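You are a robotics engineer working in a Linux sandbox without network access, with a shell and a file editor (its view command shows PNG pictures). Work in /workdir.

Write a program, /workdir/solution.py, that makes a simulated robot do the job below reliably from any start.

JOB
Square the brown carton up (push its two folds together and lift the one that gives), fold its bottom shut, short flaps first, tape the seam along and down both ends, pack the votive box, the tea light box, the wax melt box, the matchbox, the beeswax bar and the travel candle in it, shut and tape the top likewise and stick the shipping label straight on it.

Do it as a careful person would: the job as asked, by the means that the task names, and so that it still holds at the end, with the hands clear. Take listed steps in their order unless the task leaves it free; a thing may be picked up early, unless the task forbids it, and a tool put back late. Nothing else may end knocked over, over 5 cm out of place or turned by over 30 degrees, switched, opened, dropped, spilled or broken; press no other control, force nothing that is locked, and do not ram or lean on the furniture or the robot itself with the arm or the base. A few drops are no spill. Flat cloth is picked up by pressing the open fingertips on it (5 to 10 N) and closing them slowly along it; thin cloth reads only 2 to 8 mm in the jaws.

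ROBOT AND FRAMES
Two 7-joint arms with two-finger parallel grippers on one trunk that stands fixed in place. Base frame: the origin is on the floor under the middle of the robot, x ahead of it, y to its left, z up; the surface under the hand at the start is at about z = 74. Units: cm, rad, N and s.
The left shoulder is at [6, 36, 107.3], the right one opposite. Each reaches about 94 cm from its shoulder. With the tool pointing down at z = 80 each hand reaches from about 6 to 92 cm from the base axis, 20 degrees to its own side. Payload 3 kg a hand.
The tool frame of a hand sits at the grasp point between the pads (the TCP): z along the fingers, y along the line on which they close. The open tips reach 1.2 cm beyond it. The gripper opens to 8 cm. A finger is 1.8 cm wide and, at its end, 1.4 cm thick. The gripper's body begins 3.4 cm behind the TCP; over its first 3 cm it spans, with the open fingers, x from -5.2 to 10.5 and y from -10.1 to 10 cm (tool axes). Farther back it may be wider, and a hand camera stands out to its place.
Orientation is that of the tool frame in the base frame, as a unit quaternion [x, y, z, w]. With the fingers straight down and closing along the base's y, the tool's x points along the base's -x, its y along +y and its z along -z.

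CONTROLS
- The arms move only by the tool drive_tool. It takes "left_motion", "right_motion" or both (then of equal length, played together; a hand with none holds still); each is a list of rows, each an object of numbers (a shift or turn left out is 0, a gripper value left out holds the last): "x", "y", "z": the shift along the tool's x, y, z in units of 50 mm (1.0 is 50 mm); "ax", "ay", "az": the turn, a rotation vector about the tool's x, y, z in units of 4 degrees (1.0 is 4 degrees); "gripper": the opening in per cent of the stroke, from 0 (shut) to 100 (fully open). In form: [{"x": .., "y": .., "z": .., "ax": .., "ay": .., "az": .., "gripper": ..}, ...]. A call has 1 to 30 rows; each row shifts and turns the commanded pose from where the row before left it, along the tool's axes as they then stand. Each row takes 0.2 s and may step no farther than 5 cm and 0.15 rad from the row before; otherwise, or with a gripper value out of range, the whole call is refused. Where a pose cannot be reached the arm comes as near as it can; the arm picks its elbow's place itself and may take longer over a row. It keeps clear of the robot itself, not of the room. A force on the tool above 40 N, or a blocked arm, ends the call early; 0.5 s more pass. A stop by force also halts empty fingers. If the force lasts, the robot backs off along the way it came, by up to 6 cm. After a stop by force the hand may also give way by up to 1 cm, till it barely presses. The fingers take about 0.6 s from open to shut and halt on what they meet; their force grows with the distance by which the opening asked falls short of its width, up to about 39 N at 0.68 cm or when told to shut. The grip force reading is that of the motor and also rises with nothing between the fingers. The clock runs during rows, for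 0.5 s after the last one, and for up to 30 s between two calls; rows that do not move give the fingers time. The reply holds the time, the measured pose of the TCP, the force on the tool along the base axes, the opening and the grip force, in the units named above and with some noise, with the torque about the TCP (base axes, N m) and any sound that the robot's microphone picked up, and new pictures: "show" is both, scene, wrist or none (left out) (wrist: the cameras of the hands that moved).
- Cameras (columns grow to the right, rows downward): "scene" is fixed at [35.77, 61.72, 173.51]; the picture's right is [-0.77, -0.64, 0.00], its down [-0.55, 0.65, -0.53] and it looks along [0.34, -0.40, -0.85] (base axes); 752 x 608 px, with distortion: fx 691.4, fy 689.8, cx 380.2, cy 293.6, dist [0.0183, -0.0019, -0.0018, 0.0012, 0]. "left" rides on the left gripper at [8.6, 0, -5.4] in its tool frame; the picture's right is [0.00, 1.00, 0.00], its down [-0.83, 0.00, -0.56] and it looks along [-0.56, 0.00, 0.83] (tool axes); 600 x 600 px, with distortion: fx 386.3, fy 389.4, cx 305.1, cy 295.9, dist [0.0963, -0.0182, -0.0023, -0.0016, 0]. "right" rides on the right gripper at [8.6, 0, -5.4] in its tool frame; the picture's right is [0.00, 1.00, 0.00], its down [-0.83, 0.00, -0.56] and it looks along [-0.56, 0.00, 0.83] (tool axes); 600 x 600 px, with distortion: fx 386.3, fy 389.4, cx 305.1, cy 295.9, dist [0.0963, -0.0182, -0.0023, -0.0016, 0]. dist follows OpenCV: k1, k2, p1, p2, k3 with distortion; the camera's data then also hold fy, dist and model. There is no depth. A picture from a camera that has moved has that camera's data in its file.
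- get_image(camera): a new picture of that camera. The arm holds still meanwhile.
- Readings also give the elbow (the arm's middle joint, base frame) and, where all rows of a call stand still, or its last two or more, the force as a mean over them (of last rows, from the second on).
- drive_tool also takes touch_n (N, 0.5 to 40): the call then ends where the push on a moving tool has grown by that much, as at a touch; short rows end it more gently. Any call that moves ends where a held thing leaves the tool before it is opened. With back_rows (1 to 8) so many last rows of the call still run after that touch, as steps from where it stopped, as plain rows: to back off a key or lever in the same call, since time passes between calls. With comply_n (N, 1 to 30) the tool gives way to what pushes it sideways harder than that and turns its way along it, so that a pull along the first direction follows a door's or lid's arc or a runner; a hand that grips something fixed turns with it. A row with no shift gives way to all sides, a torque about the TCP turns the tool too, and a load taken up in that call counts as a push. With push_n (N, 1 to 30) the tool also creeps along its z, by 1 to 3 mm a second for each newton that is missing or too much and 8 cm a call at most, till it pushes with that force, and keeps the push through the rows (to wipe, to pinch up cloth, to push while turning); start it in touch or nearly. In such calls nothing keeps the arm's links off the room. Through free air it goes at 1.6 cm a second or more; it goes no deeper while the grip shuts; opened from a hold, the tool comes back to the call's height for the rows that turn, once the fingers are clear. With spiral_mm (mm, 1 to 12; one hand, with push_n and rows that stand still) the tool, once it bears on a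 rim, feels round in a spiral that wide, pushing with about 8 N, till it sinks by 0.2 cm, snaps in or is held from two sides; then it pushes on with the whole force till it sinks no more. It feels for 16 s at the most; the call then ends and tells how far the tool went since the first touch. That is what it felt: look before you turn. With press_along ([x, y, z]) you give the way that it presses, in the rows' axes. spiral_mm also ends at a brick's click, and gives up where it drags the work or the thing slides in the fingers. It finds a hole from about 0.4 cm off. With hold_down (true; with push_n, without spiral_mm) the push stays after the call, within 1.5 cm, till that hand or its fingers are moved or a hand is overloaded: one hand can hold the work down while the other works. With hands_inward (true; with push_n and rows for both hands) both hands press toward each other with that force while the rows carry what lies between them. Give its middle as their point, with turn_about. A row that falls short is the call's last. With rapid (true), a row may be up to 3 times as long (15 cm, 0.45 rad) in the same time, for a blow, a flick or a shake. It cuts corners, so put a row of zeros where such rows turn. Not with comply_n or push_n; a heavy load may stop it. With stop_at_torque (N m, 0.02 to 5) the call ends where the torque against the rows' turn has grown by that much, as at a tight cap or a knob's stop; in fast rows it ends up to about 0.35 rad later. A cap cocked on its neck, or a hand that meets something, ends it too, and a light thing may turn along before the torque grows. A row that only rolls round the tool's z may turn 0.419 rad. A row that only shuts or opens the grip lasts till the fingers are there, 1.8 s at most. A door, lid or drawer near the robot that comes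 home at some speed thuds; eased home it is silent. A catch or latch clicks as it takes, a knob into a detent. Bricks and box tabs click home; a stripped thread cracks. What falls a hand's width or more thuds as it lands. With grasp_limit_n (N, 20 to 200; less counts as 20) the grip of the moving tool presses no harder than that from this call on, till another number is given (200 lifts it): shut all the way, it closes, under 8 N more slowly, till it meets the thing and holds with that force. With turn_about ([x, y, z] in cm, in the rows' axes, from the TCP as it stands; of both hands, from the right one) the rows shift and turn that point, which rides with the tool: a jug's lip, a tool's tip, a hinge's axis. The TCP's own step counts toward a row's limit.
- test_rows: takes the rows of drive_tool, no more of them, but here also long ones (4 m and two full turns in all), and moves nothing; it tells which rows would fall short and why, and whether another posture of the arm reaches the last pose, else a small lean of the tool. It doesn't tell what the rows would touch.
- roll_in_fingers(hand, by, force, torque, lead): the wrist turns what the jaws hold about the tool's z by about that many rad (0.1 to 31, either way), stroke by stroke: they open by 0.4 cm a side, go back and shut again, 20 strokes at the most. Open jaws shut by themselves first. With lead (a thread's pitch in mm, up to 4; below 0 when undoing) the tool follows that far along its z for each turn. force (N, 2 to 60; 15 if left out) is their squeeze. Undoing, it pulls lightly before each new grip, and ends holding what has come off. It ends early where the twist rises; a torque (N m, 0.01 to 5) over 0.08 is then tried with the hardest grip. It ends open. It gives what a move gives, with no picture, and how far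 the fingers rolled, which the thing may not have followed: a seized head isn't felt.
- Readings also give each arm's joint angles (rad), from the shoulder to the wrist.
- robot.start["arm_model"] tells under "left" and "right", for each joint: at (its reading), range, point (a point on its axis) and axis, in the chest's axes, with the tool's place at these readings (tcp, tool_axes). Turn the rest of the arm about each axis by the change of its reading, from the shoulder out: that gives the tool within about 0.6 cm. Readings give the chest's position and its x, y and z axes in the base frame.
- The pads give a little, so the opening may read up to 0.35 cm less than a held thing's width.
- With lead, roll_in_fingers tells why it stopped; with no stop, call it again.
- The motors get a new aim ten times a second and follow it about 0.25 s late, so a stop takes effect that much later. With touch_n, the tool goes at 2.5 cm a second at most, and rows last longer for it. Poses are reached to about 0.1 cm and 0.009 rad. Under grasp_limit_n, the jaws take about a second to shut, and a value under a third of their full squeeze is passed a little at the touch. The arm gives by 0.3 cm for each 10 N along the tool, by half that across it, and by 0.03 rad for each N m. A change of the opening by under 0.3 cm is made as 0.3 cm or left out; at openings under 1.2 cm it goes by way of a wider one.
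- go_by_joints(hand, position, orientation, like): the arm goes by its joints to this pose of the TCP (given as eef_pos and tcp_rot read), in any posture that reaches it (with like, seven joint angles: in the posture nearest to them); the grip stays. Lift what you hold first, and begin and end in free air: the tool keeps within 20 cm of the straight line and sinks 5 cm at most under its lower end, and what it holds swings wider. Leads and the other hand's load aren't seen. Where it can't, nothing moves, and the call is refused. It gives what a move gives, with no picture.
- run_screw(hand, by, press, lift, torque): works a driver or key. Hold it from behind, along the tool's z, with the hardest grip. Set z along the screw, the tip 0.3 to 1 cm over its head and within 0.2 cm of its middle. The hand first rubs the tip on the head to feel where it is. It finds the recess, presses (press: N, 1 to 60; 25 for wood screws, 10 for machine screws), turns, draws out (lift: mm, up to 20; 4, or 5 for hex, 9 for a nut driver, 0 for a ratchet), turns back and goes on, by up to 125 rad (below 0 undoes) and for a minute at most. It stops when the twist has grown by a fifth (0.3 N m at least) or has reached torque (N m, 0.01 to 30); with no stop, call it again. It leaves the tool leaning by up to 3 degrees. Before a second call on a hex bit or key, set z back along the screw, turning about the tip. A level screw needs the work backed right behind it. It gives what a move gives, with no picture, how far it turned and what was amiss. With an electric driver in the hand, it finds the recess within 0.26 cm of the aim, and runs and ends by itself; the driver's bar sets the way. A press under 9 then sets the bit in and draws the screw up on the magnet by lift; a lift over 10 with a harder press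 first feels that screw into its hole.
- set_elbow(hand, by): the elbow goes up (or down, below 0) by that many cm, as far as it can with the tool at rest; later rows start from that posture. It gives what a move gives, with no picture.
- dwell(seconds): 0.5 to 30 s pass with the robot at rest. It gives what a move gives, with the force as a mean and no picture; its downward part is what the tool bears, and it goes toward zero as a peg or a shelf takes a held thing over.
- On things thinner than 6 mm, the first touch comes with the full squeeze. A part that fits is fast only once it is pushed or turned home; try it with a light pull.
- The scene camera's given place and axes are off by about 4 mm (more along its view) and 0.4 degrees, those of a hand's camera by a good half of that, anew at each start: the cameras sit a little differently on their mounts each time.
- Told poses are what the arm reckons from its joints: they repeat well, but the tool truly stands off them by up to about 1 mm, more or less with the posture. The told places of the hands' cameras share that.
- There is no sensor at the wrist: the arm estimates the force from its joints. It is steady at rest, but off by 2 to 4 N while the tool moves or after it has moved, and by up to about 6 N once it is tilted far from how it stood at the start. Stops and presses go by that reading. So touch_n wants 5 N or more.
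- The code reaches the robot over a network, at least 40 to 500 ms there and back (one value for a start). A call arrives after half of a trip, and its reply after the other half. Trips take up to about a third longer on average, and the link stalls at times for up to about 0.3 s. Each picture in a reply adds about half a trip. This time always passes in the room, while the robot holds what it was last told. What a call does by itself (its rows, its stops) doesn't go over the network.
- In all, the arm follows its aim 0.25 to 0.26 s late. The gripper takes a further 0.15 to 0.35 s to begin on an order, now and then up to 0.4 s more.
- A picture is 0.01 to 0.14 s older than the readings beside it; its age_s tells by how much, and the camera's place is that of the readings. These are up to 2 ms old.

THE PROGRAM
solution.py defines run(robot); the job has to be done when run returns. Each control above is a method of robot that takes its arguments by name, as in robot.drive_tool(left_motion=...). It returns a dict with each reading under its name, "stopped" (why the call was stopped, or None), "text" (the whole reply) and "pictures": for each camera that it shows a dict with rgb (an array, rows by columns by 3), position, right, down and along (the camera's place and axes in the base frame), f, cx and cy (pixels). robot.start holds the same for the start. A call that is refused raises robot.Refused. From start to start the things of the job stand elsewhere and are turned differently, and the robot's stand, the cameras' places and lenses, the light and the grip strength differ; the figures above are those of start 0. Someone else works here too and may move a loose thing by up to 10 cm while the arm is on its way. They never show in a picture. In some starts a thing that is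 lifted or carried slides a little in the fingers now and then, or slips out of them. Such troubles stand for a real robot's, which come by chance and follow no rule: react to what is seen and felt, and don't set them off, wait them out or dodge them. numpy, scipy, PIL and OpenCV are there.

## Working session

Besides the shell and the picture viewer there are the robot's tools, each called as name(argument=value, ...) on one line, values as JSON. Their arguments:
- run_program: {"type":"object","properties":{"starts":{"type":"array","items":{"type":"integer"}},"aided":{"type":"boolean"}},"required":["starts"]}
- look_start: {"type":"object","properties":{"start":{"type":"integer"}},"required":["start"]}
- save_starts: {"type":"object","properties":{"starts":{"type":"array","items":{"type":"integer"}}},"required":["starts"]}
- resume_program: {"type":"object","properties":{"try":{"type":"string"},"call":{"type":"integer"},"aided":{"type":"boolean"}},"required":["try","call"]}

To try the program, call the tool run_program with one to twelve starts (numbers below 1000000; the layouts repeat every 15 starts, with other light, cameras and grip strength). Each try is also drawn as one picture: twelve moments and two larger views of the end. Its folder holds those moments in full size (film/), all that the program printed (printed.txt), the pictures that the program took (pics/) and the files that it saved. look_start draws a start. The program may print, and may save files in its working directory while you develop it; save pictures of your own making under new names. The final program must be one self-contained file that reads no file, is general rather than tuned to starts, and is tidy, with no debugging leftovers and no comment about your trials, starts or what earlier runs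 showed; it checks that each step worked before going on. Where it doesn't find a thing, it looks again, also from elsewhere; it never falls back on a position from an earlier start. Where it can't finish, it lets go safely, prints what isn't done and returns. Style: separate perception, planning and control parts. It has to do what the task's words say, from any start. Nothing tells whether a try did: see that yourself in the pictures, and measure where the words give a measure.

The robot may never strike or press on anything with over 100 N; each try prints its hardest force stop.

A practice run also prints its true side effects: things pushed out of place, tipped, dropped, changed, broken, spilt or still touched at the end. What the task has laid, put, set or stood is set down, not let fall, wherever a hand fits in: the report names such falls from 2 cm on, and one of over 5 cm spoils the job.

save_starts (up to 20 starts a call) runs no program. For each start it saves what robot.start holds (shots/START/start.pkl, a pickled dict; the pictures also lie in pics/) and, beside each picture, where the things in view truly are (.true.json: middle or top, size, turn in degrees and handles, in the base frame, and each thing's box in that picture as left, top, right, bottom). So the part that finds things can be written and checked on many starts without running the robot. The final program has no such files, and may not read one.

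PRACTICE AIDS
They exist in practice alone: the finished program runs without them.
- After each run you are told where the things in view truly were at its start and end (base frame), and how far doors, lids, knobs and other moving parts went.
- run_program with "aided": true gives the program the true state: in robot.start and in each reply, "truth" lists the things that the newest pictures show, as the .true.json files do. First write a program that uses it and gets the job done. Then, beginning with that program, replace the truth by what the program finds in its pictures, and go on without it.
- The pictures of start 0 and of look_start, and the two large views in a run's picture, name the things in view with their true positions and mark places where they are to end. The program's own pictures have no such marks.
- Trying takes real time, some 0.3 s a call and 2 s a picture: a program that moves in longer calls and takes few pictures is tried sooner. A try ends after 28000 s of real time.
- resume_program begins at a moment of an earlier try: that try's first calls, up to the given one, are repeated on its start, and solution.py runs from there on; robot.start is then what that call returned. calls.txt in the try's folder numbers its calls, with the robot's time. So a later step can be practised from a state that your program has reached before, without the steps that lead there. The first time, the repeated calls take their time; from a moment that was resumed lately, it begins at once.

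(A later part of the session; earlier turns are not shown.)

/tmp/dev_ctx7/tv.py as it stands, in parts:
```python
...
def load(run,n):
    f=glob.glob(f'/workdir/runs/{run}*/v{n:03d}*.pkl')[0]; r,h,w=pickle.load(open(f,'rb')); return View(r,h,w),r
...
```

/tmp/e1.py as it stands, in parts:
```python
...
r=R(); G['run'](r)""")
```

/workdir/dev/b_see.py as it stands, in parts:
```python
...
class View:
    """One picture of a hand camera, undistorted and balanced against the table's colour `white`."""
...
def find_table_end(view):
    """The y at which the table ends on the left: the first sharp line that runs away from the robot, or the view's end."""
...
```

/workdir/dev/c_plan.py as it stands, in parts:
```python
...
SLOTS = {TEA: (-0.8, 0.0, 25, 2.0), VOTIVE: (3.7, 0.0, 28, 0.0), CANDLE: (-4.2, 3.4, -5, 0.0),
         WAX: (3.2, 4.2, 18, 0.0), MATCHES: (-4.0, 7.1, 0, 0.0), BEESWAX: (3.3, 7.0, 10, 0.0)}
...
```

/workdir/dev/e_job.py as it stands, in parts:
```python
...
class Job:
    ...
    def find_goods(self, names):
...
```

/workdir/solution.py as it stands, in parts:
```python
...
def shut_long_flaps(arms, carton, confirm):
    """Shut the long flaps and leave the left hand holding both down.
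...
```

```bash
cd /workdir; cat dev/b_see.py; cat dev/dbg2.py dev/build.py dev/lg dev/tv.py
```

```text
from a_core import *  #D


# ======================================================================================================================
# Perception: colour masks from the hand cameras, and silhouettes of the models fitted to them
# ======================================================================================================================

# Range of hue and least saturation, once the table has been balanced to grey.
COLOUR = {TEA: (195, 228, 0.2), VOTIVE: (250, 295, 0.17), WAX: (100, 160, 0.17), MATCHES: (-18, 16, 0.3),
          BEESWAX: (34, 58, 0.55), CANDLE: (34, 58, 0.55), "card": (20, 46, 0.3), "tape": (16, 38, 0.67),
          "red": (-18, 16, 0.5), "handle": (-18, 9, 0.5)}


def reported_pose(reply, hand):
    return Pose(reply[hand + "_eef_pos"], Rotation.from_quat(reply[hand + "_tcp_rot"]).as_matrix())


def grown(mask, pixels):
    """The mask dilated by so many pixels, or eroded where that is below zero."""
    kernel = cv2.getStructuringElement(cv2.MORPH_ELLIPSE, (2 * abs(pixels) + 1,) * 2)
    return (cv2.dilate if pixels > 0 else cv2.erode)(mask.astype(np.uint8), kernel) > 0


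def blobs(mask, least=60):
    """Convex outlines of the mask's connected parts, largest first."""
    contours = cv2.findContours(mask.astype(np.uint8), cv2.RETR_EXTERNAL, cv2.CHAIN_APPROX_SIMPLE)[0]
    return [cv2.convexHull(c) for c in sorted(contours, key=cv2.contourArea, reverse=True) if cv2.contourArea(c) > least]


class View:
    """One picture of a hand camera, undistorted and balanced against the table's colour `white`."""

    def __init__(self, reply, hand, white=None):
        picture = reply["pictures"][hand]
        self.lens = np.array([[picture["f"], 0, picture["cx"]], [0, picture.get("fy", picture["f"]), picture["cy"]], [0, 0, 1]])
        self.camera = Pose(picture["position"], np.column_stack([picture[axis] for axis in ("right", "down", "along")]))
        rgb = cv2.undistort(np.ascontiguousarray(picture["rgb"]), self.lens, np.array(picture.get("dist", [0] * 5), float))
        rgb = cv2.GaussianBlur(rgb.astype(np.float32), (0, 0), 1.0)
        self.shape = rgb.shape[:2]
        self.pixels = np.dstack(np.meshgrid(np.arange(self.shape[1]), np.arange(self.shape[0])))
        self.ground = self.on_level(self.pixels, TABLE)
        frame = np.pad(np.zeros(np.subtract(self.shape, 8), bool), 4, constant_values=True)
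        self.hidden = frame | grown(self.draw([part for h in HANDS for part in self._robot_parts(reply, h, h == hand)]), 7)
        self.white = self._table_colour(rgb) if white is None else white
        self.rgb = (rgb / self.white).astype(np.float32)
        hue, self.saturation, self.value = cv2.split(cv2.cvtColor(self.rgb, cv2.COLOR_RGB2HSV))
        self.hue = (hue + 40) % 360 - 40

    @staticmethod
    def _robot_parts(reply, hand, own):
        pose, boxes = reported_pose(reply, hand), hand_boxes(reply[hand + "_gripper_width"])
        if own:
            return [pose.carry(box(*corners)) for corners in boxes[3:]]
        link = box((-7, -7, -7), (7, 7, 7))
        forearm = np.vstack([pose.at(0, 0, -21) + link, reply[hand + "_elbow"] + link])
        return [pose.carry(box(*corners)) for corners in (*boxes, ((-5, -5, -26), (5, 5, -11)))] + [forearm]

    def _table_colour(self, rgb):
        greyish = rgb.min(axis=2) > 0.7 * rgb.max(axis=2)
        return np.median(rgb[self.over_table(TABLE) & greyish & ~self.hidden], axis=0)

    def project(self, points):
        local = self.camera.local(points)
        depth = np.maximum(local[:, 2], 1.0)
        return local[:, :2] / depth[:, None] * self.lens.diagonal()[:2] + self.lens[:2, 2], depth

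    def on_level(self, pixels, z):
        """Where the rays through the pixels meet a level plane."""
        plane = (np.asarray(pixels, float) - self.lens[:2, 2]) / self.lens.diagonal()[:2]
        rays = plane @ self.camera.R[:, :2].T + self.camera.R[:, 2]
        return self.camera.p + rays * (z - self.camera.p[2]) / np.minimum(rays[..., 2:], -0.02)

    def over_table(self, z):
        """The pixels that show the working part of the table, for things of about that height."""
        x, y = np.moveaxis(self.on_level(self.pixels, z)[..., :2], -1, 0)
        return (self.ground[..., 0] > TABLE_EDGE - 3) & (x < 98) & (y > -62) & (y < 78)

    def fill(self, outlines):
        mask = np.zeros(self.shape, np.uint8)
        for outline in outlines:
            cv2.fillConvexPoly(mask, cv2.convexHull(np.round(outline).astype(np.int32)), 1)
        return mask > 0

    def draw(self, parts):
        return self.fill([self.project(part)[0] for part in parts if self.camera.local(part)[:, 2].max() > 1])

    def colour(self, name):
        low, high, saturation = COLOUR[name]
        return (self.hue > low) & (self.hue < high) & (self.saturation > saturation) & (self.value > 0.06)

    def middle(self, mask, z):
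        return self.on_level(self.pixels[mask].mean(axis=0), z)


class Sighting:
    """The mask of a thing in a view, with each pixel's signed distance from the mask's edge."""

    def __init__(self, view, mask, hidden=False):
        self.view, self.mask, self.hidden = view, mask, view.hidden | hidden
        outside, inside = (cv2.distanceTransform(m.astype(np.uint8), cv2.DIST_L2, 5) for m in (~mask, mask))
        self.field = cv2.GaussianBlur(np.clip(outside - inside + mask - 0.5, -150, 150).astype(np.float32), (0, 0), 1.0)

    def outline(self, parts):
        """Visible points of the parts' silhouette, as weights on their corners."""
        corners = self.view.project(np.vstack(parts))[0]
        weights, first = [], 0
        for part in parts:
            hull = first + cv2.convexHull(corners[first:first + len(part)].astype(np.float32), returnPoints=False).ravel()
            for a, b in zip(hull, np.roll(hull, 1)):
                count = min(int(np.linalg.norm(corners[a] - corners[b]) / 7 + 0.7), 200)
                shares = (np.arange(count) + 0.5) / max(count, 1)
                weights.append(np.zeros((count, len(corners))))
                weights[-1][:, a], weights[-1][:, b] = shares, 1 - shares
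            first += len(part)
        weights = np.vstack(weights)
        unseen = self.hidden | grown(self.view.draw(parts), -2)
        column, row = np.clip(np.round(weights @ corners), 0, np.subtract(self.view.shape[::-1], 1)).astype(int).T
        return weights[~unseen[row, column]]

    def overlap(self, parts):
        """How well a single part covers the mask, from 0 to 1; lower where much of it is out of sight."""
        drawn, seen = self.view.draw(parts), ~self.hidden
        whole = cv2.contourArea(cv2.convexHull(self.view.project(parts[0])[0].astype(np.float32))) + 1
        return (drawn & self.mask & seen).sum() / (((drawn | self.mask) & seen).sum() + 1) * min((drawn & seen).sum() / whole / 0.7, 1)

    def misses(self, parts, outline):
        """How far outside the mask each point of the outline lies, in cm."""
        corners, depth = self.view.project(np.vstack(parts))
        pixels = map_coordinates(self.field, (outline @ corners).T[::-1], output=float, order=1, mode="nearest")
        return pixels * (outline @ depth) / self.view.lens[0, 0]


def fit(model, guess, spread, sightings, scales=(2.5, 1.0, 0.4, 0.15)):
    """The values near `guess` for which the silhouette of model(values) fits best, and the share of it that fits."""
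    guess, spread = np.array(guess, float), np.array(spread, float)
    values = guess

    def misses(trial):
        parts = model(trial)
        return np.concatenate([sighting.misses(parts, outline) for sighting, outline in zip(sightings, outlines)])

    def residuals(change):
        miss = misses(guess + change * spread)
        return scale * np.r_[np.sign(miss) * np.sqrt(np.log1p((miss / scale) ** 2)), 1.5 * change]

    for scale in scales:
        outlines = [sighting.outline(model(values)) for sighting in sightings]
        if sum(map(len, outlines)) < 12:
            return guess, 0.0
        values = guess + spread * least_squares(residuals, (values - guess) / spread, max_nfev=12, ftol=1e-4).x
    return values, float(np.mean(np.abs(misses(values)) < 0.35))


def best_fit(model, guesses, spread, sightings, enough=0.85):
    """Fit from one guess after the other, until one fits well enough."""
    best = guesses[0], 0.0
    for guess in guesses:
        best = max(best, fit(model, guess, spread, sightings), key=lambda result: result[1])
        if best[1] > enough:
            break
    return best


def find_table_end(view):
    """The y at which the table ends on the left: the first sharp line that runs away from the robot, or the view's end."""
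    ys = np.arange(48, 86, 0.5)
    points = np.array([[x, y, TABLE] for y in ys for x in range(55, 92)])
    column, row = np.clip(np.round(view.project(points)[0]), 0, np.subtract(view.shape[::-1], 1)).astype(int).T
    colours = np.log(view.rgb[row, column] + 0.05).reshape(len(ys), -1, 3)
    seen = ~view.hidden[row, column].reshape(len(ys), -1)
    for k in range(len(ys) - 3):
        steps = np.abs(colours[k + 3] - colours[k]).max(axis=1)[seen[k] & seen[k + 3]]
        if len(steps) < 12 or np.percentile(steps, 30) > 0.1:
            return ys[k + 2]
    return ys[-1]


def card_sighting(view, covers):
    """Card and the tape on it. The floor has about the same colour, so outlines against it are left out, as against `covers`."""
    mask = grown(grown(view.colour("card"), -1), 3)
    return Sighting(view, grown(mask, -2), (view.ground[..., 0] < TABLE_EDGE) | grown(view.draw(covers), 4))


def nearby(values):
    """A guess, and others around it for a thing that may have been moved."""
    offsets = [(0, 0, 0)] + [(7 * cos(a), 7 * sin(a), 0) for a in range(0, 360, 60)] + [(0, 0, -20), (0, 0, 20)]
    return [np.r_[np.add(values[:3], offset), values[3:]] for offset in offsets]


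def find_flat_carton(view):
    """A first guess of the flat carton from the largest patch of plain card."""
    x, y, _ = np.moveaxis(view.ground, -1, 0)
    plain = view.colour("card") & ~view.colour("tape") & (x > TABLE_EDGE) & (np.abs(y) < 55) & view.over_table(TABLE)
    patches = blobs(grown(grown(grown(grown(plain, -1), 4), -8), 5), 5000)
    if not patches:
        return None
    (x, y), (width, height), angle = cv2.minAreaRect(view.on_level(patches[0][:, 0], TABLE + 1)[:, :2].astype(np.float32))
    yaw = wrap(angle + (90 if width > height else 0), 180)
    return LyingCarton(*(np.array([x, y]) - (LONG - SHORT) / 2 * heading(yaw + 90)[:2]), yaw, 2)


def fit_lying_carton(views, guess, covers=(), flat=False):
    sightings = [card_sighting(view, covers) for view in views]
    guesses = nearby(guess.values)
    guesses[1:1] = [[*guess.values[:3], skew] for skew in (() if flat else (2, 25, 50, 85))]
    values, quality = best_fit(lambda v: LyingCarton(*v).parts(), guesses, [6, 6, 15, 0.1 if flat else 20], sightings, 0.72)
    return LyingCarton(*values), quality


def fit_standing_carton(views, guess, covers=()):
    sightings = [card_sighting(view, covers) for view in views]
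    guesses = nearby(guess.values)
    guesses[1:1] = [guess.with_flaps(*flaps).values for flaps in ((0, 0), (78, 0), (78, 40), (90, 90), (78, -58), (0, -58))]
    values, quality = best_fit(lambda v: StandingCarton(guess.upright, *v).parts(), guesses, [6, 6, 15, 4, 12, 12, 12, 12], sightings, 0.7)
    return StandingCarton(guess.upright, *values), quality


def agreement(views, parts, covers):
    """The share of the parts' visible outline that lies on an edge of card; 1 where too little of it shows to tell."""
    sightings = [card_sighting(view, covers) for view in views]
    misses = np.concatenate([sighting.misses(parts, sighting.outline(parts)) for sighting in sightings])
    return float(np.mean(np.abs(misses) < 0.9)) if len(misses) > 25 else 1.0


def seam_taped(views, top):
    """Whether the seam shows the colour of tape from end to end, and the card beside it does not."""
    def share(view, x, y):
        patch = view.draw([top.carry(box((x - 2, y - 1, 0), (x + 2, y + 1, 0)))]) & ~view.hidden
        return (view.colour("tape") & patch).sum() / max(patch.sum(), 1)

    return any(all(share(view, x, 0) - share(view, x, 5.5) > 0.5 for x in (-8, -4, 0, 4, 8)) for view in views)


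def good_masks(view, name, hidden):
    """Patches of a good's colour, with the print and the glare on them filled in."""
    low, high = COLOUR[name][:2]
    strong = grown(grown(view.colour(name), -1), 1) & ~view.hidden & ~hidden
    pale = (view.hue > low - 8) & (view.hue < high + 8) & (view.saturation > 0.1) & (view.saturation < 0.35) & (view.value > 1.15)
    for outline in blobs(grown(grown(strong | pale | (view.saturation < 0.12) & (view.value > 1.55), 2), -2)):
        mask = view.fill([outline])
        if (mask & strong).sum() > 0.15 * mask.sum():
            yield mask


def fit_good(view, name, level=TABLE, covers=()):
    """Every place in the view where the good fits, as (pose, quality), the best first; `covers` may hide it."""
    shape, hidden, found = good_shape(name), view.draw(covers), []

    def model(values):
        return [Pose.level(*values[:2], level, values[2]).carry(shape)]

    for mask in good_masks(view, name, hidden):
        x, y, _ = view.middle(mask, level + SIZE[name][2] / 2)
        if not (48 < x < 100 and -62 < y < 80 and 0.3 < mask.sum() / (view.draw(model([x, y, 0])).sum() + 1) < 2):
            continue
        sighting = Sighting(view, mask, hidden)
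        for yaw in {CANDLE: [0], VOTIVE: [0, 45]}.get(name, [0, 60, 120]):
            values, share = fit(model, [x, y, yaw], [3, 3, 90], [sighting], (1.0, 0.5, 0.25, 0.12))
            found.append((Pose.level(*values[:2], level, values[2]), sighting.overlap(model(values)) * (1 + share) / 2))
    return sorted(found, key=lambda place: -place[1])


def find_goods(view, names, covers=()):
    """The goods that stand on the table in this view. Two of them share a colour, so each patch goes to the better fit."""
    places = [(quality, name, pose) for name in names for pose, quality in fit_good(view, name, covers=covers) if quality > 0.62]
    found = {}
    for _, name, pose in sorted(places, key=lambda place: -place[0]):
        if name not in found and all(np.linalg.norm(pose.p - other.p) > 2.8 for other in found.values()):
            found[name] = pose
    return found


def fit_gun(view, guess=None):
    guesses = [] if guess is None else [[*guess.p[:2], guess.yaw]]
    reds = [view.middle(view.fill([outline]), GUN_LEVEL + 2) for outline in blobs(view.colour("red") & view.over_table(GUN_LEVEL), 300)[:4]]
    for hub, handle in ((a, b) for a in reds for b in reds if 7 < np.linalg.norm(a - b) < 16):
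        yaw = bearing(hub - handle) - 11
        guesses.append([*(hub - rot(Z, yaw) @ GUN_ROLL.mean(axis=0))[:2], yaw])
    if not guesses:
        return None, 0.0

    def model(values):
        return [Pose.level(*values[:2], GUN_LEVEL, values[2]).carry(part) for part in (GUN_HANDLE, GUN_ROLL)]

    sighting = Sighting(view, grown(grown(view.colour("red") | view.colour("tape"), 2), -2))
    values, quality = best_fit(model, guesses, [5, 5, 20], [sighting], 0.75)
    return Pose.level(*values[:2], GUN_LEVEL, values[2]), quality


def fit_gun_seat(view, hand, first=None):
    """How the gun sits between the pads, as for gun_grip. Once that is known from a `first` view, it can only slide and turn."""
    def model(values):
        # The handle's edges are rounded: from this near, its outline is that of a lower box.
        return [(hand * gun_grip(values).inverse()).carry(GUN_HANDLE * [1, 1, 0.4] - ROLLER)]

    red, scales = Sighting(view, grown(grown(view.colour("handle"), -2), 2)), (0.5, 0.2, 0.08, 0.03)
    if first is None:
        return fit(model, np.zeros(4), [0.1, 0.3, 1, 10], [red], scales)[0]
    fits = [fit(model, first + [slide, 0, 0, turn], [3, 0.1, 0.03, 10], [red], scales)[0] for slide, turn in ((0, 0), (-3, 0), (-6, 0), (0, 15), (0, -15))]
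    return min(fits, key=lambda values: ((view.draw(model(values)) ^ red.mask) & ~view.hidden).sum())


def fit_label(view, level=LABEL_LEVEL):
    """The label, as the patch of its size that is much whiter than what lies around it."""
    best, whiteness = (None, 0.0), view.value * (1 - view.saturation)

    def model(values):
        return [Pose.level(*values[:2], level, values[2]).carry(LABEL)]

    for brightness in (1.35, 1.2, 1.1, 1.55, 0.95):
        bright = (view.value > brightness) & (view.saturation < 0.22) & view.over_table(level) & ~view.hidden
        for outline in blobs(grown(grown(grown(grown(bright, -1), 1), 6), -6), 1500)[:4]:
            mask = view.fill([outline])
            x, y, _ = view.middle(mask, level)
            size = mask.sum() / (view.draw(model([x, y, 0])).sum() + 1)
            if not 0.6 < size < 1.4 or np.median(whiteness[grown(mask, 8) & ~grown(mask, 3)]) > 0.65 * np.median(whiteness[mask]):
                continue
            sighting = Sighting(view, mask)
            for yaw in (-30, 30):
                values, share = fit(model, [x, y, yaw], [3, 3, 60], [sighting], (1.0, 0.5, 0.25, 0.12))
                label = Pose.level(*values[:2], level, wrap(values[2], 180))
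                best = max(best, (label, share * sighting.overlap(model(values))), key=lambda result: result[1])
        if best[1] > 0.85:
            break
    return best
import os, pickle, sys, traceback
from c_plan import *  #D
DBG = dict(calls=0, shots=[], truth={}, resume=None, until=None, line=[], n=0, abort=False)
def say(s, end='; '):
    with open('log.txt', 'a') as f: f.write(s + end)
def count(control): DBG['calls'] += 1
def where(): return '<'.join(f'{t.name}' for t in reversed(traceback.extract_stack()[-7:-2]) if t.name not in ('follow','drive','move','shift','press','travel','swing','persist','run','<module>'))
def note(arms, why):
    if 'changed by as much' not in str(why): say(f"!{DBG['calls']} {where()}: {str(why)[:130]}")
def rep(a, tag=''):
    say(tag + ' ' + ' '.join((f"{h[0].upper()}{a.pose(h).p.round(1).tolist()}" if not tag else '') + f"F{a.force(h).round().astype(int).tolist()}w{a.jaw(h):.1f}" for h in HANDS).replace(', ', ','))
def tlog(t, tag):
    a = t.arms; r = t.roller()
    if r[0] > 12.8 and not a.sounds: return
    say(f"{r[0]:.1f},{r[2]:.1f}T{a.torque(RIGHT)@t.e2:.1f}F{a.force(RIGHT)[2]:.0f}" + (f"w{a.jaw(RIGHT):.1f}" if abs(a.jaw(RIGHT)-2.2) > 0.1 else '') + ''.join(s[0] for s in a.sounds), end=' ')
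def keep(reply, hand, view):
    T = reply.get('truth') or []
    T = {t['name']: t for t in (T['things'] if isinstance(T, dict) else T)}
    DBG['shots'] = DBG['shots'][-1:] + [T]; DBG['n'] = DBG['calls']
    pickle.dump((dict(reply), hand, view.white), open(f"v{DBG['calls']:03d}{hand[0]}.pkl", 'wb'))
def cmp_flat(name, pose, q):
    t = DBG['shots'][-1].get(name); n = name.split()[-1 if name[0] in 'rs' else 0][:3]
    if pose is None: return say(f"{n}@{DBG['n']} unseen")
    if not t: return say(f"{n} q{q:.2f}") if 0 < q < 0.7 else None
    e = (pose.p - t['centre'])[:2]; a = 0 if name == CANDLE else wrap(pose.yaw - t['yaw'], 90)
    if np.abs(e).max() > 0.45 or abs(a) > 3: say(f"{n} e{e[0]:.1f},{e[1]:.1f},{a:.0f}" + (f" q{q:.2f}" if q else ''))
def cmp_carton(c, q, views):
    T = {}
    for s in DBG['shots'][-len(views):]: T.update(s)
    o = f"C@{DBG['n']} q{q:.2f} " + ','.join(f'{v:.1f}' if i < 2 else f'{v:.0f}' for i, v in enumerate(c.values))
    try:
        t = T['brown carton']; w = [s['now'] for n, s in T.items() if n.endswith(('left wall', 'right wall'))]
        th = w[0] if w else 180 - T['brown carton back wall']['now']
        if isinstance(c, LyingCarton):
            e = c.hinge + 11 * c.across - t['centre']; o += f" e{e[0]:.1f},{e[1]:.1f},{wrap(c.values[2]-t['yaw']-90):.0f},{c.skew-th:.0f}"
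        else:
            e1 = heading(wrap(t['yaw'], 180)); f = np.array(t['centre']); e2 = np.cross(Z, e1)
            n = np.sign((c.rim.p - f) @ e2); e = c.rim.p - (f + n * e2 * (0.2 + 8 * sin(th)) + heading(t['yaw']) * 8 * cos(th))
            o += f" e{e[0]:.1f},{e[1]:.1f},{wrap(c.values[2]-t['yaw'],180):.0f} th{th:.0f} " 
        if np.abs(e[:2]).max() < 0.45 and q > 0.7: o = f"C{DBG['n']} " + (f"{c.values[0]:.0f},{c.values[1]:.0f},{c.values[2]:.0f} s{th:.0f}")
    except Exception: pass
    say(o)
def failed(job):
    e = sys.exc_info()[1]; say(f"\nFAILED@{DBG['calls']} {str(e)[:70]} " + ' '.join([f'{t.name}:{t.lineno}' for t in traceback.extract_tb(e.__traceback__)][1:-1])); rep(job.arms)
    if DBG['abort']: raise SystemExit
def see_packed(job, name):
    job.view(LEFT); t = DBG['shots'][-1].get(name)
    if t and (abs(job.carton.floor.local(t['centre'])[0]) > 0.9 or t['tilt'] > 3 or abs(job.carton.floor.local(t['centre'])[1] - (-3.5 if name == TEA else SLOTS[name][0])) > 0.5): say(f"in {job.carton.floor.local(t['centre']).round(1).tolist()} y{wrap(t['yaw']-job.carton.floor.yaw-90,90):.0f} t{t['tilt']}".replace(', ', ','))
def stage(job, what):
    say(f"\n[{DBG['calls']}] {what.split()[0]}:", end=' ')
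    pickle.dump({k: plain(v) for k, v in job.__dict__.items() if k not in ('arms', 'put_back')}, open(f"state{DBG['calls']}.pkl", 'wb'))
    DBG.setdefault('stages', []).append(what); pickle.dump(what, open(f"what{DBG['calls']}.pkl", 'wb'))
    return DBG['until'] is not None and DBG['until'] in what
def plain(v):
    if isinstance(v, dict): return {k: plain(x) for k, x in v.items()}
    if isinstance(v, Pose): return ('Pose', v.p, v.R)
    if isinstance(v, LyingCarton): return ('LyingCarton', *v.values)
    if isinstance(v, StandingCarton): return ('StandingCarton', v.upright, *v.values)
    return v
def unplain(v):
    if isinstance(v, dict): return {k: unplain(x) for k, x in v.items()}
    return globals()[v[0]](*v[1:]) if isinstance(v, tuple) else v
def restore(job, steps):
    if not DBG['resume']: return steps
    folder, n = DBG['resume']; DBG['calls'] = n
    job.__dict__.update(unplain(pickle.load(open(f'/workdir/runs/{folder}/state{n}.pkl', 'rb'))))
    what = pickle.load(open(f'/workdir/runs/{folder}/what{n}.pkl', 'rb'))
    return steps[[s[0] for s in steps].index(what):]
"""build.py [final] [key=value ...] -> /workdir/solution.py"""
import sys,re,os
os.chdir('/workdir/dev'); final='final' in sys.argv; out=[]
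for f in ['a_core','b_see','c_plan']+([] if final else ['dbg2'])+['d_control','e_job']:
    L=[l for l in open(f+'.py').read().split('\n') if not (l.endswith('#D') and (final or l.startswith('from ')))]
    out.append('\n'.join(L).strip('\n'))
s='\n\n\n'.join(out)+'\n'
if not final: s+=''.join(f"DBG[{a.split('=')[0]!r}] = {a.split('=',1)[1]}\n" for a in sys.argv[1:])
open('/workdir/solution.py','w').write(s); compile(s,'solution','exec'); print(len(s.split('\n')),'lines')
#!/bin/bash
# lg RUN : compact logs
cd /workdir/runs; for d in $1*; do echo "== $d"; sed -E 's/ [0-9.-]+,[0-9.-]+T[0-9.-]+F[0-9-]+[rs]*//g; s/C[0-9]+ [0-9,-]+ s(8[6-9]|2); //g; s/\|touch; \|top; \|near; \|cut; /TAPED /; s/ \(the readings[^;]*;[^;]*//; s/; the commanded[^;]*//; s/the force on the tool passed its limit at/F/g; s/(tea|vot|tra|wax|mat|bee|gun)-?0\.[0-5]; //g; s/ label F[^;]*;//' $d/log.txt | tr '\n' ' ' | cut -c1-1800; echo; done
import sys,pickle,glob
from b_see import *
from tsee import overlay
def load(run,n):
    f=glob.glob(f'/workdir/runs/{run}*/v{n:03d}*.pkl')[0]; r,h,w=pickle.load(open(f,'rb')); return View(r,h,w),r
def tru(r):
    T=r.get('truth') or []; return {t['name']:t for t in (T['things'] if isinstance(T,dict) else T)}
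def show(ims,cols=4,w=330):
    ims=[cv2.resize(i,(w,w),interpolation=cv2.INTER_AREA) for i in ims]; ims+=[ims[0]*0]*(-len(ims)%cols)
    cv2.imwrite('/workdir/dev/m.png',np.vstack([np.hstack(ims[i:i+cols]) for i in range(0,len(ims),cols)]))
```

```bash
cd /workdir/dev; python build.py final; cp ../solution.py /workdir/dev/final_v1.py
./rp layouts.py | cut -c1-220 | head -20
```

```text
1950 lines
```

run_program(starts=[42])

```text
start 42: the program ran to its end; ended at 702 s after 389 calls; force stops 1, the hardest at 40 N; side effects: none; picture: runs/072_start42/film.png
truly, at the start (base frame, cm): brown carton middle [72.7, 9.3, 74.2], turned -98.0 degrees; votive box middle [71.5, 46.7, 76.1], turned -11.0 degrees; brown carton inside top [68.3, 9.9, 82.3], turned -98.0 degrees; tea light box middle [86.1, 34.2, 75.7], turned 169.0 degrees; wax melt box middle [83.6, 43.8, 75.4], turned 125.0 degrees; matchbox middle [91.7, 13.8, 74.9], turned -124.0 degrees; beeswax bar middle [89.8, 25.1, 75.1], turned 21.0 degrees; travel candle middle [58.8, 43.9, 75.8], turned 21.0 degrees; shipping label middle [77.5, -44.0, 81.5], turned -90.0 degrees; brown carton right wall middle [69.9, -9.6, 74.5], turned to 2.0 degrees (shut 90.0, open 0.0); brown carton back wall middle [70.4, -6.6, 75.1], turned to 178.0 degrees (shut 90.0, open 0.0); brown carton right bottom flap middle [61.3, -8.3, 74.5], turned to -0.0 degrees (shut 90.0, open 0.0); brown carton back bottom flap middle [61.3, -5.2, 75.1], turned to 0.0 degrees (shut 90.0, open 0.0); red tape gun middle [73.9, -29.1, 76.9], turned 10.0 degrees; brown carton right top flap middle [78.6, -10.8, 74.5], turned to -0.0 degrees (shut 90.0, open 0.0); brown carton back top flap middle [79.4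, -7.9, 75.1], turned to 0.0 degrees (shut 90.0, open 0.0)
truly, at the end (base frame, cm): brown carton middle [62.7, 15.2, 79.2], turned 0.0 degrees; votive box middle [63.4, 11.0, 76.5], turned 1.0 degrees; wax melt box middle [63.1, 10.5, 80.0], turned 90.0 degrees; matchbox middle [91.7, 13.8, 74.9], turned -124.0 degrees; beeswax bar middle [64.0, 51.6, 75.1], turned -119.0 degrees; travel candle middle [63.1, 3.4, 79.6], turned 3.0 degrees; shipping label middle [77.5, -44.0, 81.5], turned -90.0 degrees; brown carton front top flap middle [62.7, 18.5, 86.7], turned to -54.0 degrees (shut 90.0, open 0.0); brown carton back top flap middle [63.2, -4.5, 86.7], turned to -53.6 degrees (shut 90.0, open 0.0)
truly, parts that move: brown carton right wall turns from 90 (shut) to 0 (open) degrees: 2 at the start, 2 to 135 on the way, 87.6 at the end; brown carton back wall turns from 90 (shut) to 0 (open) degrees: 178 at the start, 45 to 178 on the way, 92.4 at the end; brown carton right bottom flap turns from 90 (shut) to 0 (open) degrees: -0 at the start, -0 to 120.6 on the way, 89.8 at the end; brown carton back bottom flap turns from 90 (shut) to 0 (open) degrees: 0 at the start, -4.3 to 90.3 on the way, 90.1 at the end; brown carton right top flap turns from 90 (shut) to 0 (open) degrees: -0 at the start, -0 to -0 on the way, -0 at the end; brown carton back top flap turns from 90 (shut) to 0 (open) degrees: 0 at the start, -90.6 to 0.3 on the way, -53.6 at the end; brown carton left bottom flap turns from 90 (shut) to 0 (open) degrees: 0 at the start, 0 to 122.1 on the way, 89.8 at the end; brown carton front bottom flap turns from 90 (shut) to 0 (open) degrees: 0 at the start, -1.5 to 90.3 on the way, 90.1 at the end
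Trying again: stopped in row 4 (left hand): the force on the tool passed its limit at 40 N (the readings are from after the stop); the commanded pose is now the measured one
Trying again: stopped in row 4 (left hand): the held thing left the tool; the commanded pose is now the measured one
Could not put it back: the travel candle slipped out of the fingers
Trying again: there is no way to take the matchbox
Trying again: there is no way to take the matchbox
Trying again: there is no way to take the matchbox
Stopped: there is no way to take the matchbox. Not done: pack the goods; shut and tape the top; stick the label on; get the label straight.
```

View /workdir/runs/072_start42/film.png

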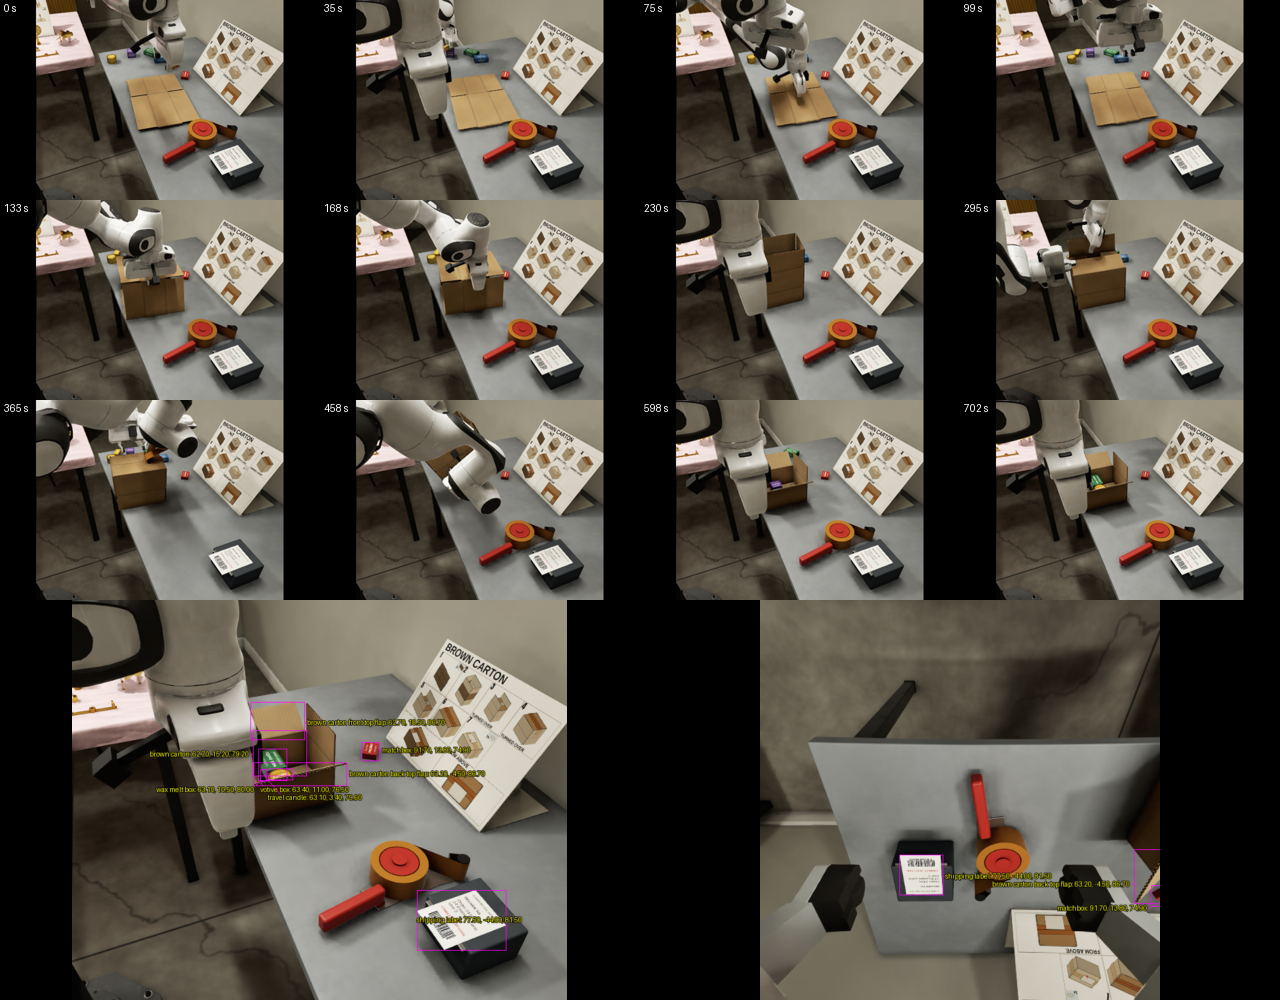

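```bash
cd /workdir/dev; cat layouts.py tplan.py; cat ../runs/072_start42/printed.txt | head; awk '{print}' ../runs/072_start42/calls.txt | sed -n 1,3p | cut -c1-200
```

```text
import json,glob,numpy as np,cv2,math
def truth(k):
    T={}
    for f in glob.glob(f'/workdir/shots/{k}/**/*.true.json',recursive=True):
        d=json.load(open(f)); 
        for t in (d['things'] if isinstance(d,dict) else d): T[t['name']]=t
    return T
if __name__=='__main__':
    S=2.6; tiles=[]
    col={'votive':(160,40,140),'tea':(200,110,20),'wax':(40,150,40),'matchbox':(30,30,220),'beeswax':(0,220,240),'travel':(60,160,200),'red':(0,90,255),'label':(60,60,60),'shipping':(255,255,255),'leaflet':(230,230,230)}
    for k in range(15):
        im=np.full((int(75*S),int(135*S),3),170,np.uint8); P=lambda x,y:(int((78-y)*S),int((120-x)*S))
        for y in range(-50,80,10): cv2.line(im,P(45,y),P(120,y),(150,150,150) if y else (90,90,90),1)
        for x in range(50,120,10): cv2.line(im,P(x,-57),P(x,78),(150,150,150),1)
        T=truth(k)
        def box(c,yaw,u0,u1,v0,v1,color,th=-1):
            a=math.radians(yaw); u=np.array([math.cos(a),math.sin(a)]); v=np.array([-u[1],u[0]])
            cv2.drawContours(im,[np.array([P(*(np.array(c[:2])+u*p+v*q)) for p,q in((u0,v0),(u1,v0),(u1,v1),(u0,v1))])],0,color,th)
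        c=T['brown carton']; box(c['centre'],c['yaw'],-11,27,-13.1,13.1,(90,130,170),1)
        for n,t in T.items():
            w=n.split()[0]
            if w=='red':
                box(t['centre'],t['yaw'],-15.3,-2.3,-2.8,-0.6,col[w]); box(t['centre'],t['yaw'],-1.5,9.1,-4.4,6.2,col[w]); box(t['centre'],t['yaw'],9,15.3,-6.2,-2,col[w])
            elif w in col and 'size' in t: s=t['size']; box(t['centre'],t['yaw'],-s[0]/2,s[0]/2,-s[1]/2,s[1]/2,col[w])
        cv2.putText(im,str(k),(3,14),0,0.5,(0,0,0),1); tiles.append(im)
    tiles.append(np.zeros_like(im))
    cv2.imwrite('/workdir/dev/m.png',np.vstack([np.hstack(tiles[i:i+4]) for i in range(0,16,4)]))
import time,pickle,sys
from c_plan import *
from layouts import truth
END=[67.5,67.5,67.5,57.5,57.5,67.5,78,57.5,57.5,57.5,67.5,57.5,57.5,67.5,57.5]
def sim(k,seed=None):
    T={**truth(k+15),**truth(k)}; t=T['brown carton']; yaw=t['yaw']+90
    c=LyingCarton(*(np.array(t['centre'])-11*heading(yaw+90))[:2],yaw,2)
    g=T.get('red tape gun'); gun=Pose.level(*g['centre'][:2],GUN_LEVEL,g['yaw']) if g else Pose.level(74,-22,GUN_LEVEL,5)
    goods={n:Pose.level(*T[n]['centre'][:2],74,T[n]['yaw']) for n in SIZE}
    t0=time.time(); G=cloud([gun.carry(p) for p in GUN_PARTS]); st=plan_station(gun,G); o=f"{k}"
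    C=cloud(StandingCarton(True,*st.p[:2],0,90,0,-58,0,-58).parts()); now=np.vstack([G,cloud(c.parts())])
    if seed is not None:
        r=np.random.default_rng(seed*15+k); n=list(SIZE)[r.integers(6)]
        while 1:
            p=goods[n].p+r.uniform(4,10)*heading(r.uniform(0,360)); P=Pose.level(*p,goods[n].yaw+r.uniform(-25,25))
            if gap(goods_cloud({n:P}),np.vstack([now,goods_cloud(goods,n)]))>1.5 and 57<p[0]<95 and p[1]<END[k]-4: break
        goods[n]=P; o+=f" [{n[:3]} {p[0]:.0f},{p[1]:.0f} D{np.linalg.norm((p-SHOULDER[LEFT])[:2]):.0f}]"
    def do(f,now):
        nonlocal o
        n,gr,pl=f; mer=judge_grip(goods[n]*gr,np.vstack([now,goods_cloud(goods,n)]))
        o+=f" {n[:3]}:{mer:.1f}t{math.degrees(math.asin(gr.R[2,0])):.0f}r{math.degrees(math.asin(gr.R[2,1])):.0f}>{pl.p[0]:.0f},{pl.p[1]:.0f}"; goods[n]=pl
    for i in range(7):
        aw=hidden_goods(goods,C)
        f=aw and plan_fetch(aw,goods,now,np.vstack([C,cloud(c.shifted(4*c.across).parts())]),END[k])
        if not f: break
        do(f,now)
    o+=' |'; ok=True
    for n in SLOTS:
        for i in range(4):
            if packing_grip(n,goods[n],np.vstack([C,goods_cloud(goods,n)]))[0]>0: break
            f=plan_fetch([n],goods,np.vstack([G,C]),C,END[k])
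            if not f: o+=f' NONE {n}'; ok=False; break
            do(f,C)
        del goods[n]
    return ok,o+f" {time.time()-t0:.0f}s"
if len(sys.argv)<2:
    for k in range(15): print(sim(k)[1])
else:
    n=0
    for s in range(int(sys.argv[1]),int(sys.argv[2])):
        for k in range(15):
            ok,o=sim(k,s); n+=1
            if not ok: print(o,flush=True)
    print(n,'cases')
Trying again: stopped in row 4 (left hand): the force on the tool passed its limit at 40 N (the readings are from after the stop); the commanded pose is now the measured one
Trying again: stopped in row 4 (left hand): the held thing left the tool; the commanded pose is now the measured one
Could not put it back: the travel candle slipped out of the fingers
Trying again: there is no way to take the matchbox
Trying again: there is no way to take the matchbox
Trying again: there is no way to take the matchbox
Stopped: there is no way to take the matchbox. Not done: pack the goods; shut and tape the top; stick the label on; get the label straight.
1 1.6 s go_by_joints
2 1.7 s get_image
3 4.1 s go_by_joints
```

```bash
cd /workdir/dev; ./rp tplan.py; sed -n 1,60p ../runs/072_start42/calls.txt | awk '{printf "%s:%s ", $1, substr($4,1,5)}'; ls ../runs/072_start42/pics | head -8
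```

```text
0 | 0s
1 | 0s
2 | mat:1.0t-20r0>66,48 0s
3 bee:0.9t30r0>72,52 | tea:1.0t0r0>72,32 wax:1.0t-10r0>62,47 2s
4 mat:0.6t40r0>72,52 | wax:1.0t-20r0>66,41 bee:1.0t-10r0>66,48 2s
5 bee:0.5t40r0>78,45 | 1s
6 mat:0.9t-27r0>72,58 bee:0.4t20r12>68,68 | tea:1.0t40r0>80,62 4s
7 tra:1.0t-20r0>74,48 wax:1.0t0r0>80,40 | 12s
8 bee:1.0t40r6>73,48 | vot:0.9t-10r0>66,40 wax:1.0t-20r6>62,48 2s
9 bee:0.5t40r0>60,48 | vot:1.0t-20r0>66,38 wax:1.0t0r0>72,48 mat:0.7t-27r0>72,48 2s
10 wax:0.5t-26r12>66,52 mat:0.3t40r0>76,60 | 4s
11 | wax:1.0t30r0>62,48 0s
12 bee:0.6t20r0>67,36 mat:0.4t45r0>64,52 | wax:1.0t-10r0>74,47 4s
13 mat:0.6t40r0>61,56 | 1s
14 wax:1.0t30r6>64,32 vot:0.9t45r0>74,52 | mat:0.9t-27r0>68,48 4s
1:go_by 2:get_i 3:go_by 4:go_by 5:get_i 6:go_by 7:get_i 8:go_by 9:get_i 10:drive 11:drive 12:get_i 13:drive 14:drive 15:drive 16:drive 17:drive 18:drive 19:drive 20:drive 21:drive 22:drive 23:drive 24:drive 25:drive 26:drive 27:go_by 28:drive 29:get_i 30:go_by 31:get_i 32:go_by 33:get_i 34:drive 35:drive 36:drive 37:drive 38:drive 39:go_by 40:get_i 41:go_by 42:get_i 43:drive 44:drive 45:get_i 46:get_i 47:drive 48:drive 49:drive 50:drive 51:drive 52:drive 53:drive 54:go_by 55:drive 56:get_i 57:go_by 58:drive 59:get_i 60:drive 000_left.json
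000_left.png
000_right.json
000_right.png
000_scene.json
000_scene.png
002_right.json
002_right.png
```

```bash
cd /workdir/dev; cat ../runs/072_start42/pics/029_left.json | tr -d ' \n' | cut -c1-700; echo; ls ../runs/072_start42/; ls ../runs/072_start42/pics | grep png | tr '\n' ' '; cat mock.py
```

```text
calls.txt
film
film.png
pics
printed.txt
solution.py
000_left.png 000_right.png 000_scene.png 002_right.png 006_left.png 008_left.png 010_left.png 014_left.png 035_left.png 038_left.png 040_right.png 049_left.png 052_right.png 055_left.png 056_right.png 069_left.png 072_right.png 075_left.png 076_right.png 097_left.png 102_right.png 104_left.png 105_right.png 125_left.png 130_right.png 132_left.png 134_right.png 138_left.png 139_right.png 149_left.png 155_right.png 157_left.png 159_right.png 161_left.png 162_right.png 170_left.png 176_right.png 179_left.png 180_right.png 200_right.png 202_right.png 204_right.png 208_right.png 213_right.png 244_right.png 249_right.png 257_left.png 261_right.png 263_left.png 265_right.png 270_left.png 271_right.png 286_left.png 288_right.png 290_left.png 292_right.png 294_left.png 295_right.png 304_left.png 308_right.png 311_left.png 315_left.png 336_left.png 339_left.png 357_left.png 359_left.png 372_left.png 374_left.png 391_left.png 393_left.png 409_left.png 412_left.png 428_left.png 430_left.png 432_left.png 435_left.png """Dry run of solution.py: kinematic robot, perception replaced by nominal answers; prints reach problems."""
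import sys,os,pickle,types,numpy as np
from layouts import truth
os.makedirs('/tmp/mock',exist_ok=True); os.chdir('/tmp/mock')
G={}; exec(compile(open('/workdir/solution.py').read(),'solution.py','exec'),G); globals().update({k:v for k,v in G.items() if k[0]!='_'})
k=int(sys.argv[1]); T={**truth(k+15),**truth(k)}; S=pickle.load(open(f'/workdir/shots/{k}/start.pkl','rb'))
if 'DBG' in G: G['DBG'].update(resume=None,until=None); G['failed']=lambda j:__import__('traceback').print_exc(limit=-2); G['say']=G['keep']=G['tlog']=G['rep']=G['cmp_flat']=G['cmp_carton']=G['see_packed']=lambda *a,**k:None
class R:
    Refused=type('Refused',(Exception,),{}); start=S; n=0; t=0
    P={h:reported_pose(S,h) for h in HANDS}; w={h:8 for h in HANDS}
    def reply(s):
        s.n+=1; r=dict(stopped=None,text='heard: rip, snap',pictures=S['pictures'])
        for h in HANDS: r.update({h+'_eef_pos':s.P[h].p,h+'_tcp_rot':Rotation.from_matrix(s.P[h].R).as_quat(),h+'_force':[0,0,0],h+'_torque':[0,-s.n*0.2,0],h+'_gripper_width':s.w[h],h+'_elbow':S[h+'_elbow'],h+'_joint angles':S[h+'_joint angles']})
        return r
    def check(s,h):
        import traceback
        sp,ro=spare_reach(h,s.P[h]),wrist_roll(h,s.P[h]); f=[t.name for t in traceback.extract_stack()][-7:-3]
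        if sp<0.5 and (h,f[0],f[1]) not in seen: seen.add((h,f[0],f[1])); print(' reach',h,f,s.P[h].p.round(),round(sp,1))
    def drive_tool(s,**a):
        for h in HANDS:
            for r in a.get(h+'_motion',[]):
                d=np.array([r[c] for c in 'xyz'])*5; v=np.array([r['a'+c] for c in 'xyz'])*np.radians(4); assert np.linalg.norm(d)<=5 and np.linalg.norm(v)<=.15
                s.P[h]=s.P[h]*Pose(d,Rotation.from_rotvec(v).as_matrix()); s.check(h)
                if 'gripper' in r:
                    s.w[h]=r['gripper']/12.5
                    if not r['gripper']: s.w[h]=2.2 if h==RIGHT else SIZE[G['cur']][1] if 'cur' in G else 0
        s.t+=0.8+0.2*len(a.get('left_motion') or a['right_motion']); return s.reply()
    def go_by_joints(s,hand,position,orientation,like): s.P[hand]=Pose(position,Rotation.from_quat(orientation).as_matrix()); s.check(hand); s.t+=3; return s.reply()
    def get_image(s,camera): s.n+=1; return dict(text='',pictures=S['pictures'])
    def test_rows(s,**a): return dict(text='')
    def dwell(s,seconds): return s.reply()
seen=set(); t=T['brown carton']; yaw=t['yaw']+90; c0=LyingCarton(*(np.array(t['centre'])-11*heading(yaw+90))[:2],yaw,2)
g=T.get('red tape gun',dict(centre=[74,-22],yaw=5)); gun=Pose.level(*g['centre'][:2],GUN_LEVEL,g['yaw']); lab=Pose.level(*T['shipping label']['centre'],T['shipping label']['yaw']+90)
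goods={n:Pose.level(*T[n]['centre'][:2],74,T[n]['yaw']) for n in SIZE}
G.update(View=lambda *a:types.SimpleNamespace(white=1),find_flat_carton=lambda v:c0,fit_lying_carton=lambda v,g,*a,**k:(g,1),fit_standing_carton=lambda v,g,*a,**k:(g,1),
  agreement=lambda *a:1,seam_taped=lambda v,t:__import__('traceback').extract_stack()[-3].name=='shut_and_tape',find_table_end=lambda v:62,fit_gun_seat=lambda *a:np.zeros(4),fit_gun=lambda *a:(gun,1),fit_label=lambda v,z=None:(lab if z is None else Pose.level(63,5.5,z,0),1),find_goods=lambda v,names,*a,**k:{n:goods[n] for n in names})
exec(open('/workdir/dev/mock_extra.py').read())
J=G['Job']; pk,mv=J.pick,J.move_good
def pick(s,name,*a): G['cur']=name; return pk(s,name,*a)
def move(s,name,grip,place): mv(s,name,grip,place); goods[name]=place
J.pick,J.move_good=pick,move
sc=G['set_creases']
def creases(*a):
    try: sc(*a)
    except G['Failed']: pass
G['set_creases']=creases
r=R(); G['run'](r); print(r.n,'calls',round(r.t),'s')cat: ../runs/072_start42/pics/029_left.json: No such file or directory
```

```bash
cd /workdir/dev; cat ../runs/072_start42/pics/035_left.json | tr -d ' \n' | cut -c1-900; echo; cat >> tv.py <<'E'
def loadpic(run,name,white=None):
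    import json
    f=glob.glob(f'/workdir/runs/{run}*/pics/{name}.json')[0]; d=json.load(open(f)); hand=name.split('_')[1]
    d['rgb']=cv2.imread(f[:-4]+'png')[...,::-1]
    R=np.column_stack([d[k] for k in ('right','down','along')]); Rc=np.array([[0,1,0],[-.83,0,-.56],[-.56,0,.83]]).T
    Rt=Rotation.from_matrix(R@Rc.T); p=np.array(d['position'])-Rt.apply([8.6,0,-5.4]); r={'pictures':{hand:d}}
    for h in HANDS: r.update({h+'_eef_pos':p if h==hand else [0,0,300],h+'_tcp_rot':Rt.as_quat(),h+'_gripper_width':8,h+'_elbow':np.array([0,0,320])})
    return View(r,hand,white)
E
cat > /tmp/t1.py <<'E'
from tv import *
from c_plan import *
w=None
for n in ('006','008','010','014','035','038'):
    v=loadpic('072',n+'_left',w); w=v.white
    g=find_goods(v,list(SLOTS)); print(n,{k[:3]:(p.p[:2].round(1).tolist(),round(p.yaw)) for k,p in g.items()}, find_table_end(v) if n=='006' else '')
E
./rp /tmp/t1.py
```

```text
{"position":[56.08,44.04,120.12],"right":[0.0016,1.0,0.0042],"down":[0.8721,-0.0035,0.4893],"along":[0.4893,0.0029,-0.8721],"f":386.3,"cx":305.1,"cy":295.9,"fy":389.4,"dist":[0.0963,-0.0182,-0.0023,-0.0016,0],"model":"radial","age_s":0.039}

006 {'wax': ([83.9, 43.6], -55), 'vot': ([71.6, 46.6], -12), 'mat': ([92.0, 13.3], 57), 'tea': ([86.3, 34.0], -10), 'tra': ([58.8, 43.8], -2), 'bee': ([90.1, 24.7], 20)} 57.5
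008 {'wax': ([83.8, 43.6], -55), 'vot': ([71.6, 46.6], -12), 'tea': ([86.3, 34.0], -10), 'mat': ([92.0, 13.3], 57), 'tra': ([58.8, 43.8], 4), 'bee': ([90.1, 24.7], 21)} 
010 {'tea': ([86.3, 34.3], -12), 'mat': ([92.0, 13.7], 56), 'bee': ([90.0, 25.0], 22)} 
014 {'bee': ([89.8, 25.3], 21), 'mat': ([91.7, 13.8], 55), 'tea': ([86.1, 34.5], 169)} 
035 {'wax': ([83.9, 43.6], -55), 'vot': ([71.3, 47.3], -17), 'mat': ([92.0, 13.3], 56), 'tea': ([86.4, 33.9], -10), 'tra': ([58.8, 43.8], -1), 'bee': ([64.1, 51.5], 61)} 
038 {'mat': ([92.0, 13.7], 54)} 
```

```bash
cd /workdir/runs/072_start42; awk '{printf "%s:%s:%s ", $1, $2, substr($4,1,3)}' calls.txt | tr ' ' '\n' | sed -n '60,389p' | grep -v dri | tr '\n' ' ' | sed 's/\.[0-9]:/:/g'; grep -c . calls.txt; grep -v -E "s (drive_tool|get_image|go_by_joints)$" calls.txt | head
```

```text
61:107:get 62:107:get 77:143:go_ 79:144:get 81:148:go_ 83:149:get 85:153:get 86:153:get 101:186:go_ 103:188:get 105:192:go_ 107:193:get 108:194:go_ 109:194:get 110:195:go_ 111:195:get 112:197:go_ 114:202:get 115:202:get 123:221:go_ 124:221:get 126:229:go_ 127:231:go_ 129:232:get 130:233:go_ 131:233:get 132:234:go_ 133:234:get 135:239:get 136:239:get 141:256:go_ 143:258:get 145:268:go_ 146:270:go_ 148:271:get 150:278:get 151:279:get 167:317:go_ 169:319:get 170:322:go_ 171:322:get 173:324:get 176:328:get 181:343:get 209:397:get 213:410:get 220:422:go_ 221:422:get 223:426:go_ 225:428:get 226:429:go_ 227:429:get 228:430:go_ 229:430:get 230:432:go_ 231:434:go_ 233:440:get 234:440:get 246:470:go_ 248:472:get 249:475:go_ 250:475:get 251:476:go_ 252:476:get 253:477:go_ 254:477:get 256:480:get 257:480:get 263:494:go_ 265:496:get 267:499:go_ 269:500:get 270:502:go_ 271:504:go_ 272:504:get 275:513:get 293:545:go_ 295:547:get 298:552:get 313:580:go_ 315:582:get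 317:586:get 327:604:go_ 329:605:get 331:610:get 345:636:go_ 347:637:get 349:641:get 362:665:go_ 364:666:get 367:671:get 381:696:go_ 383:697:get 384:698:go_ 385:699:get 386:700:go_ 387:700:get 388:702:go_ 389:702:get 389
```

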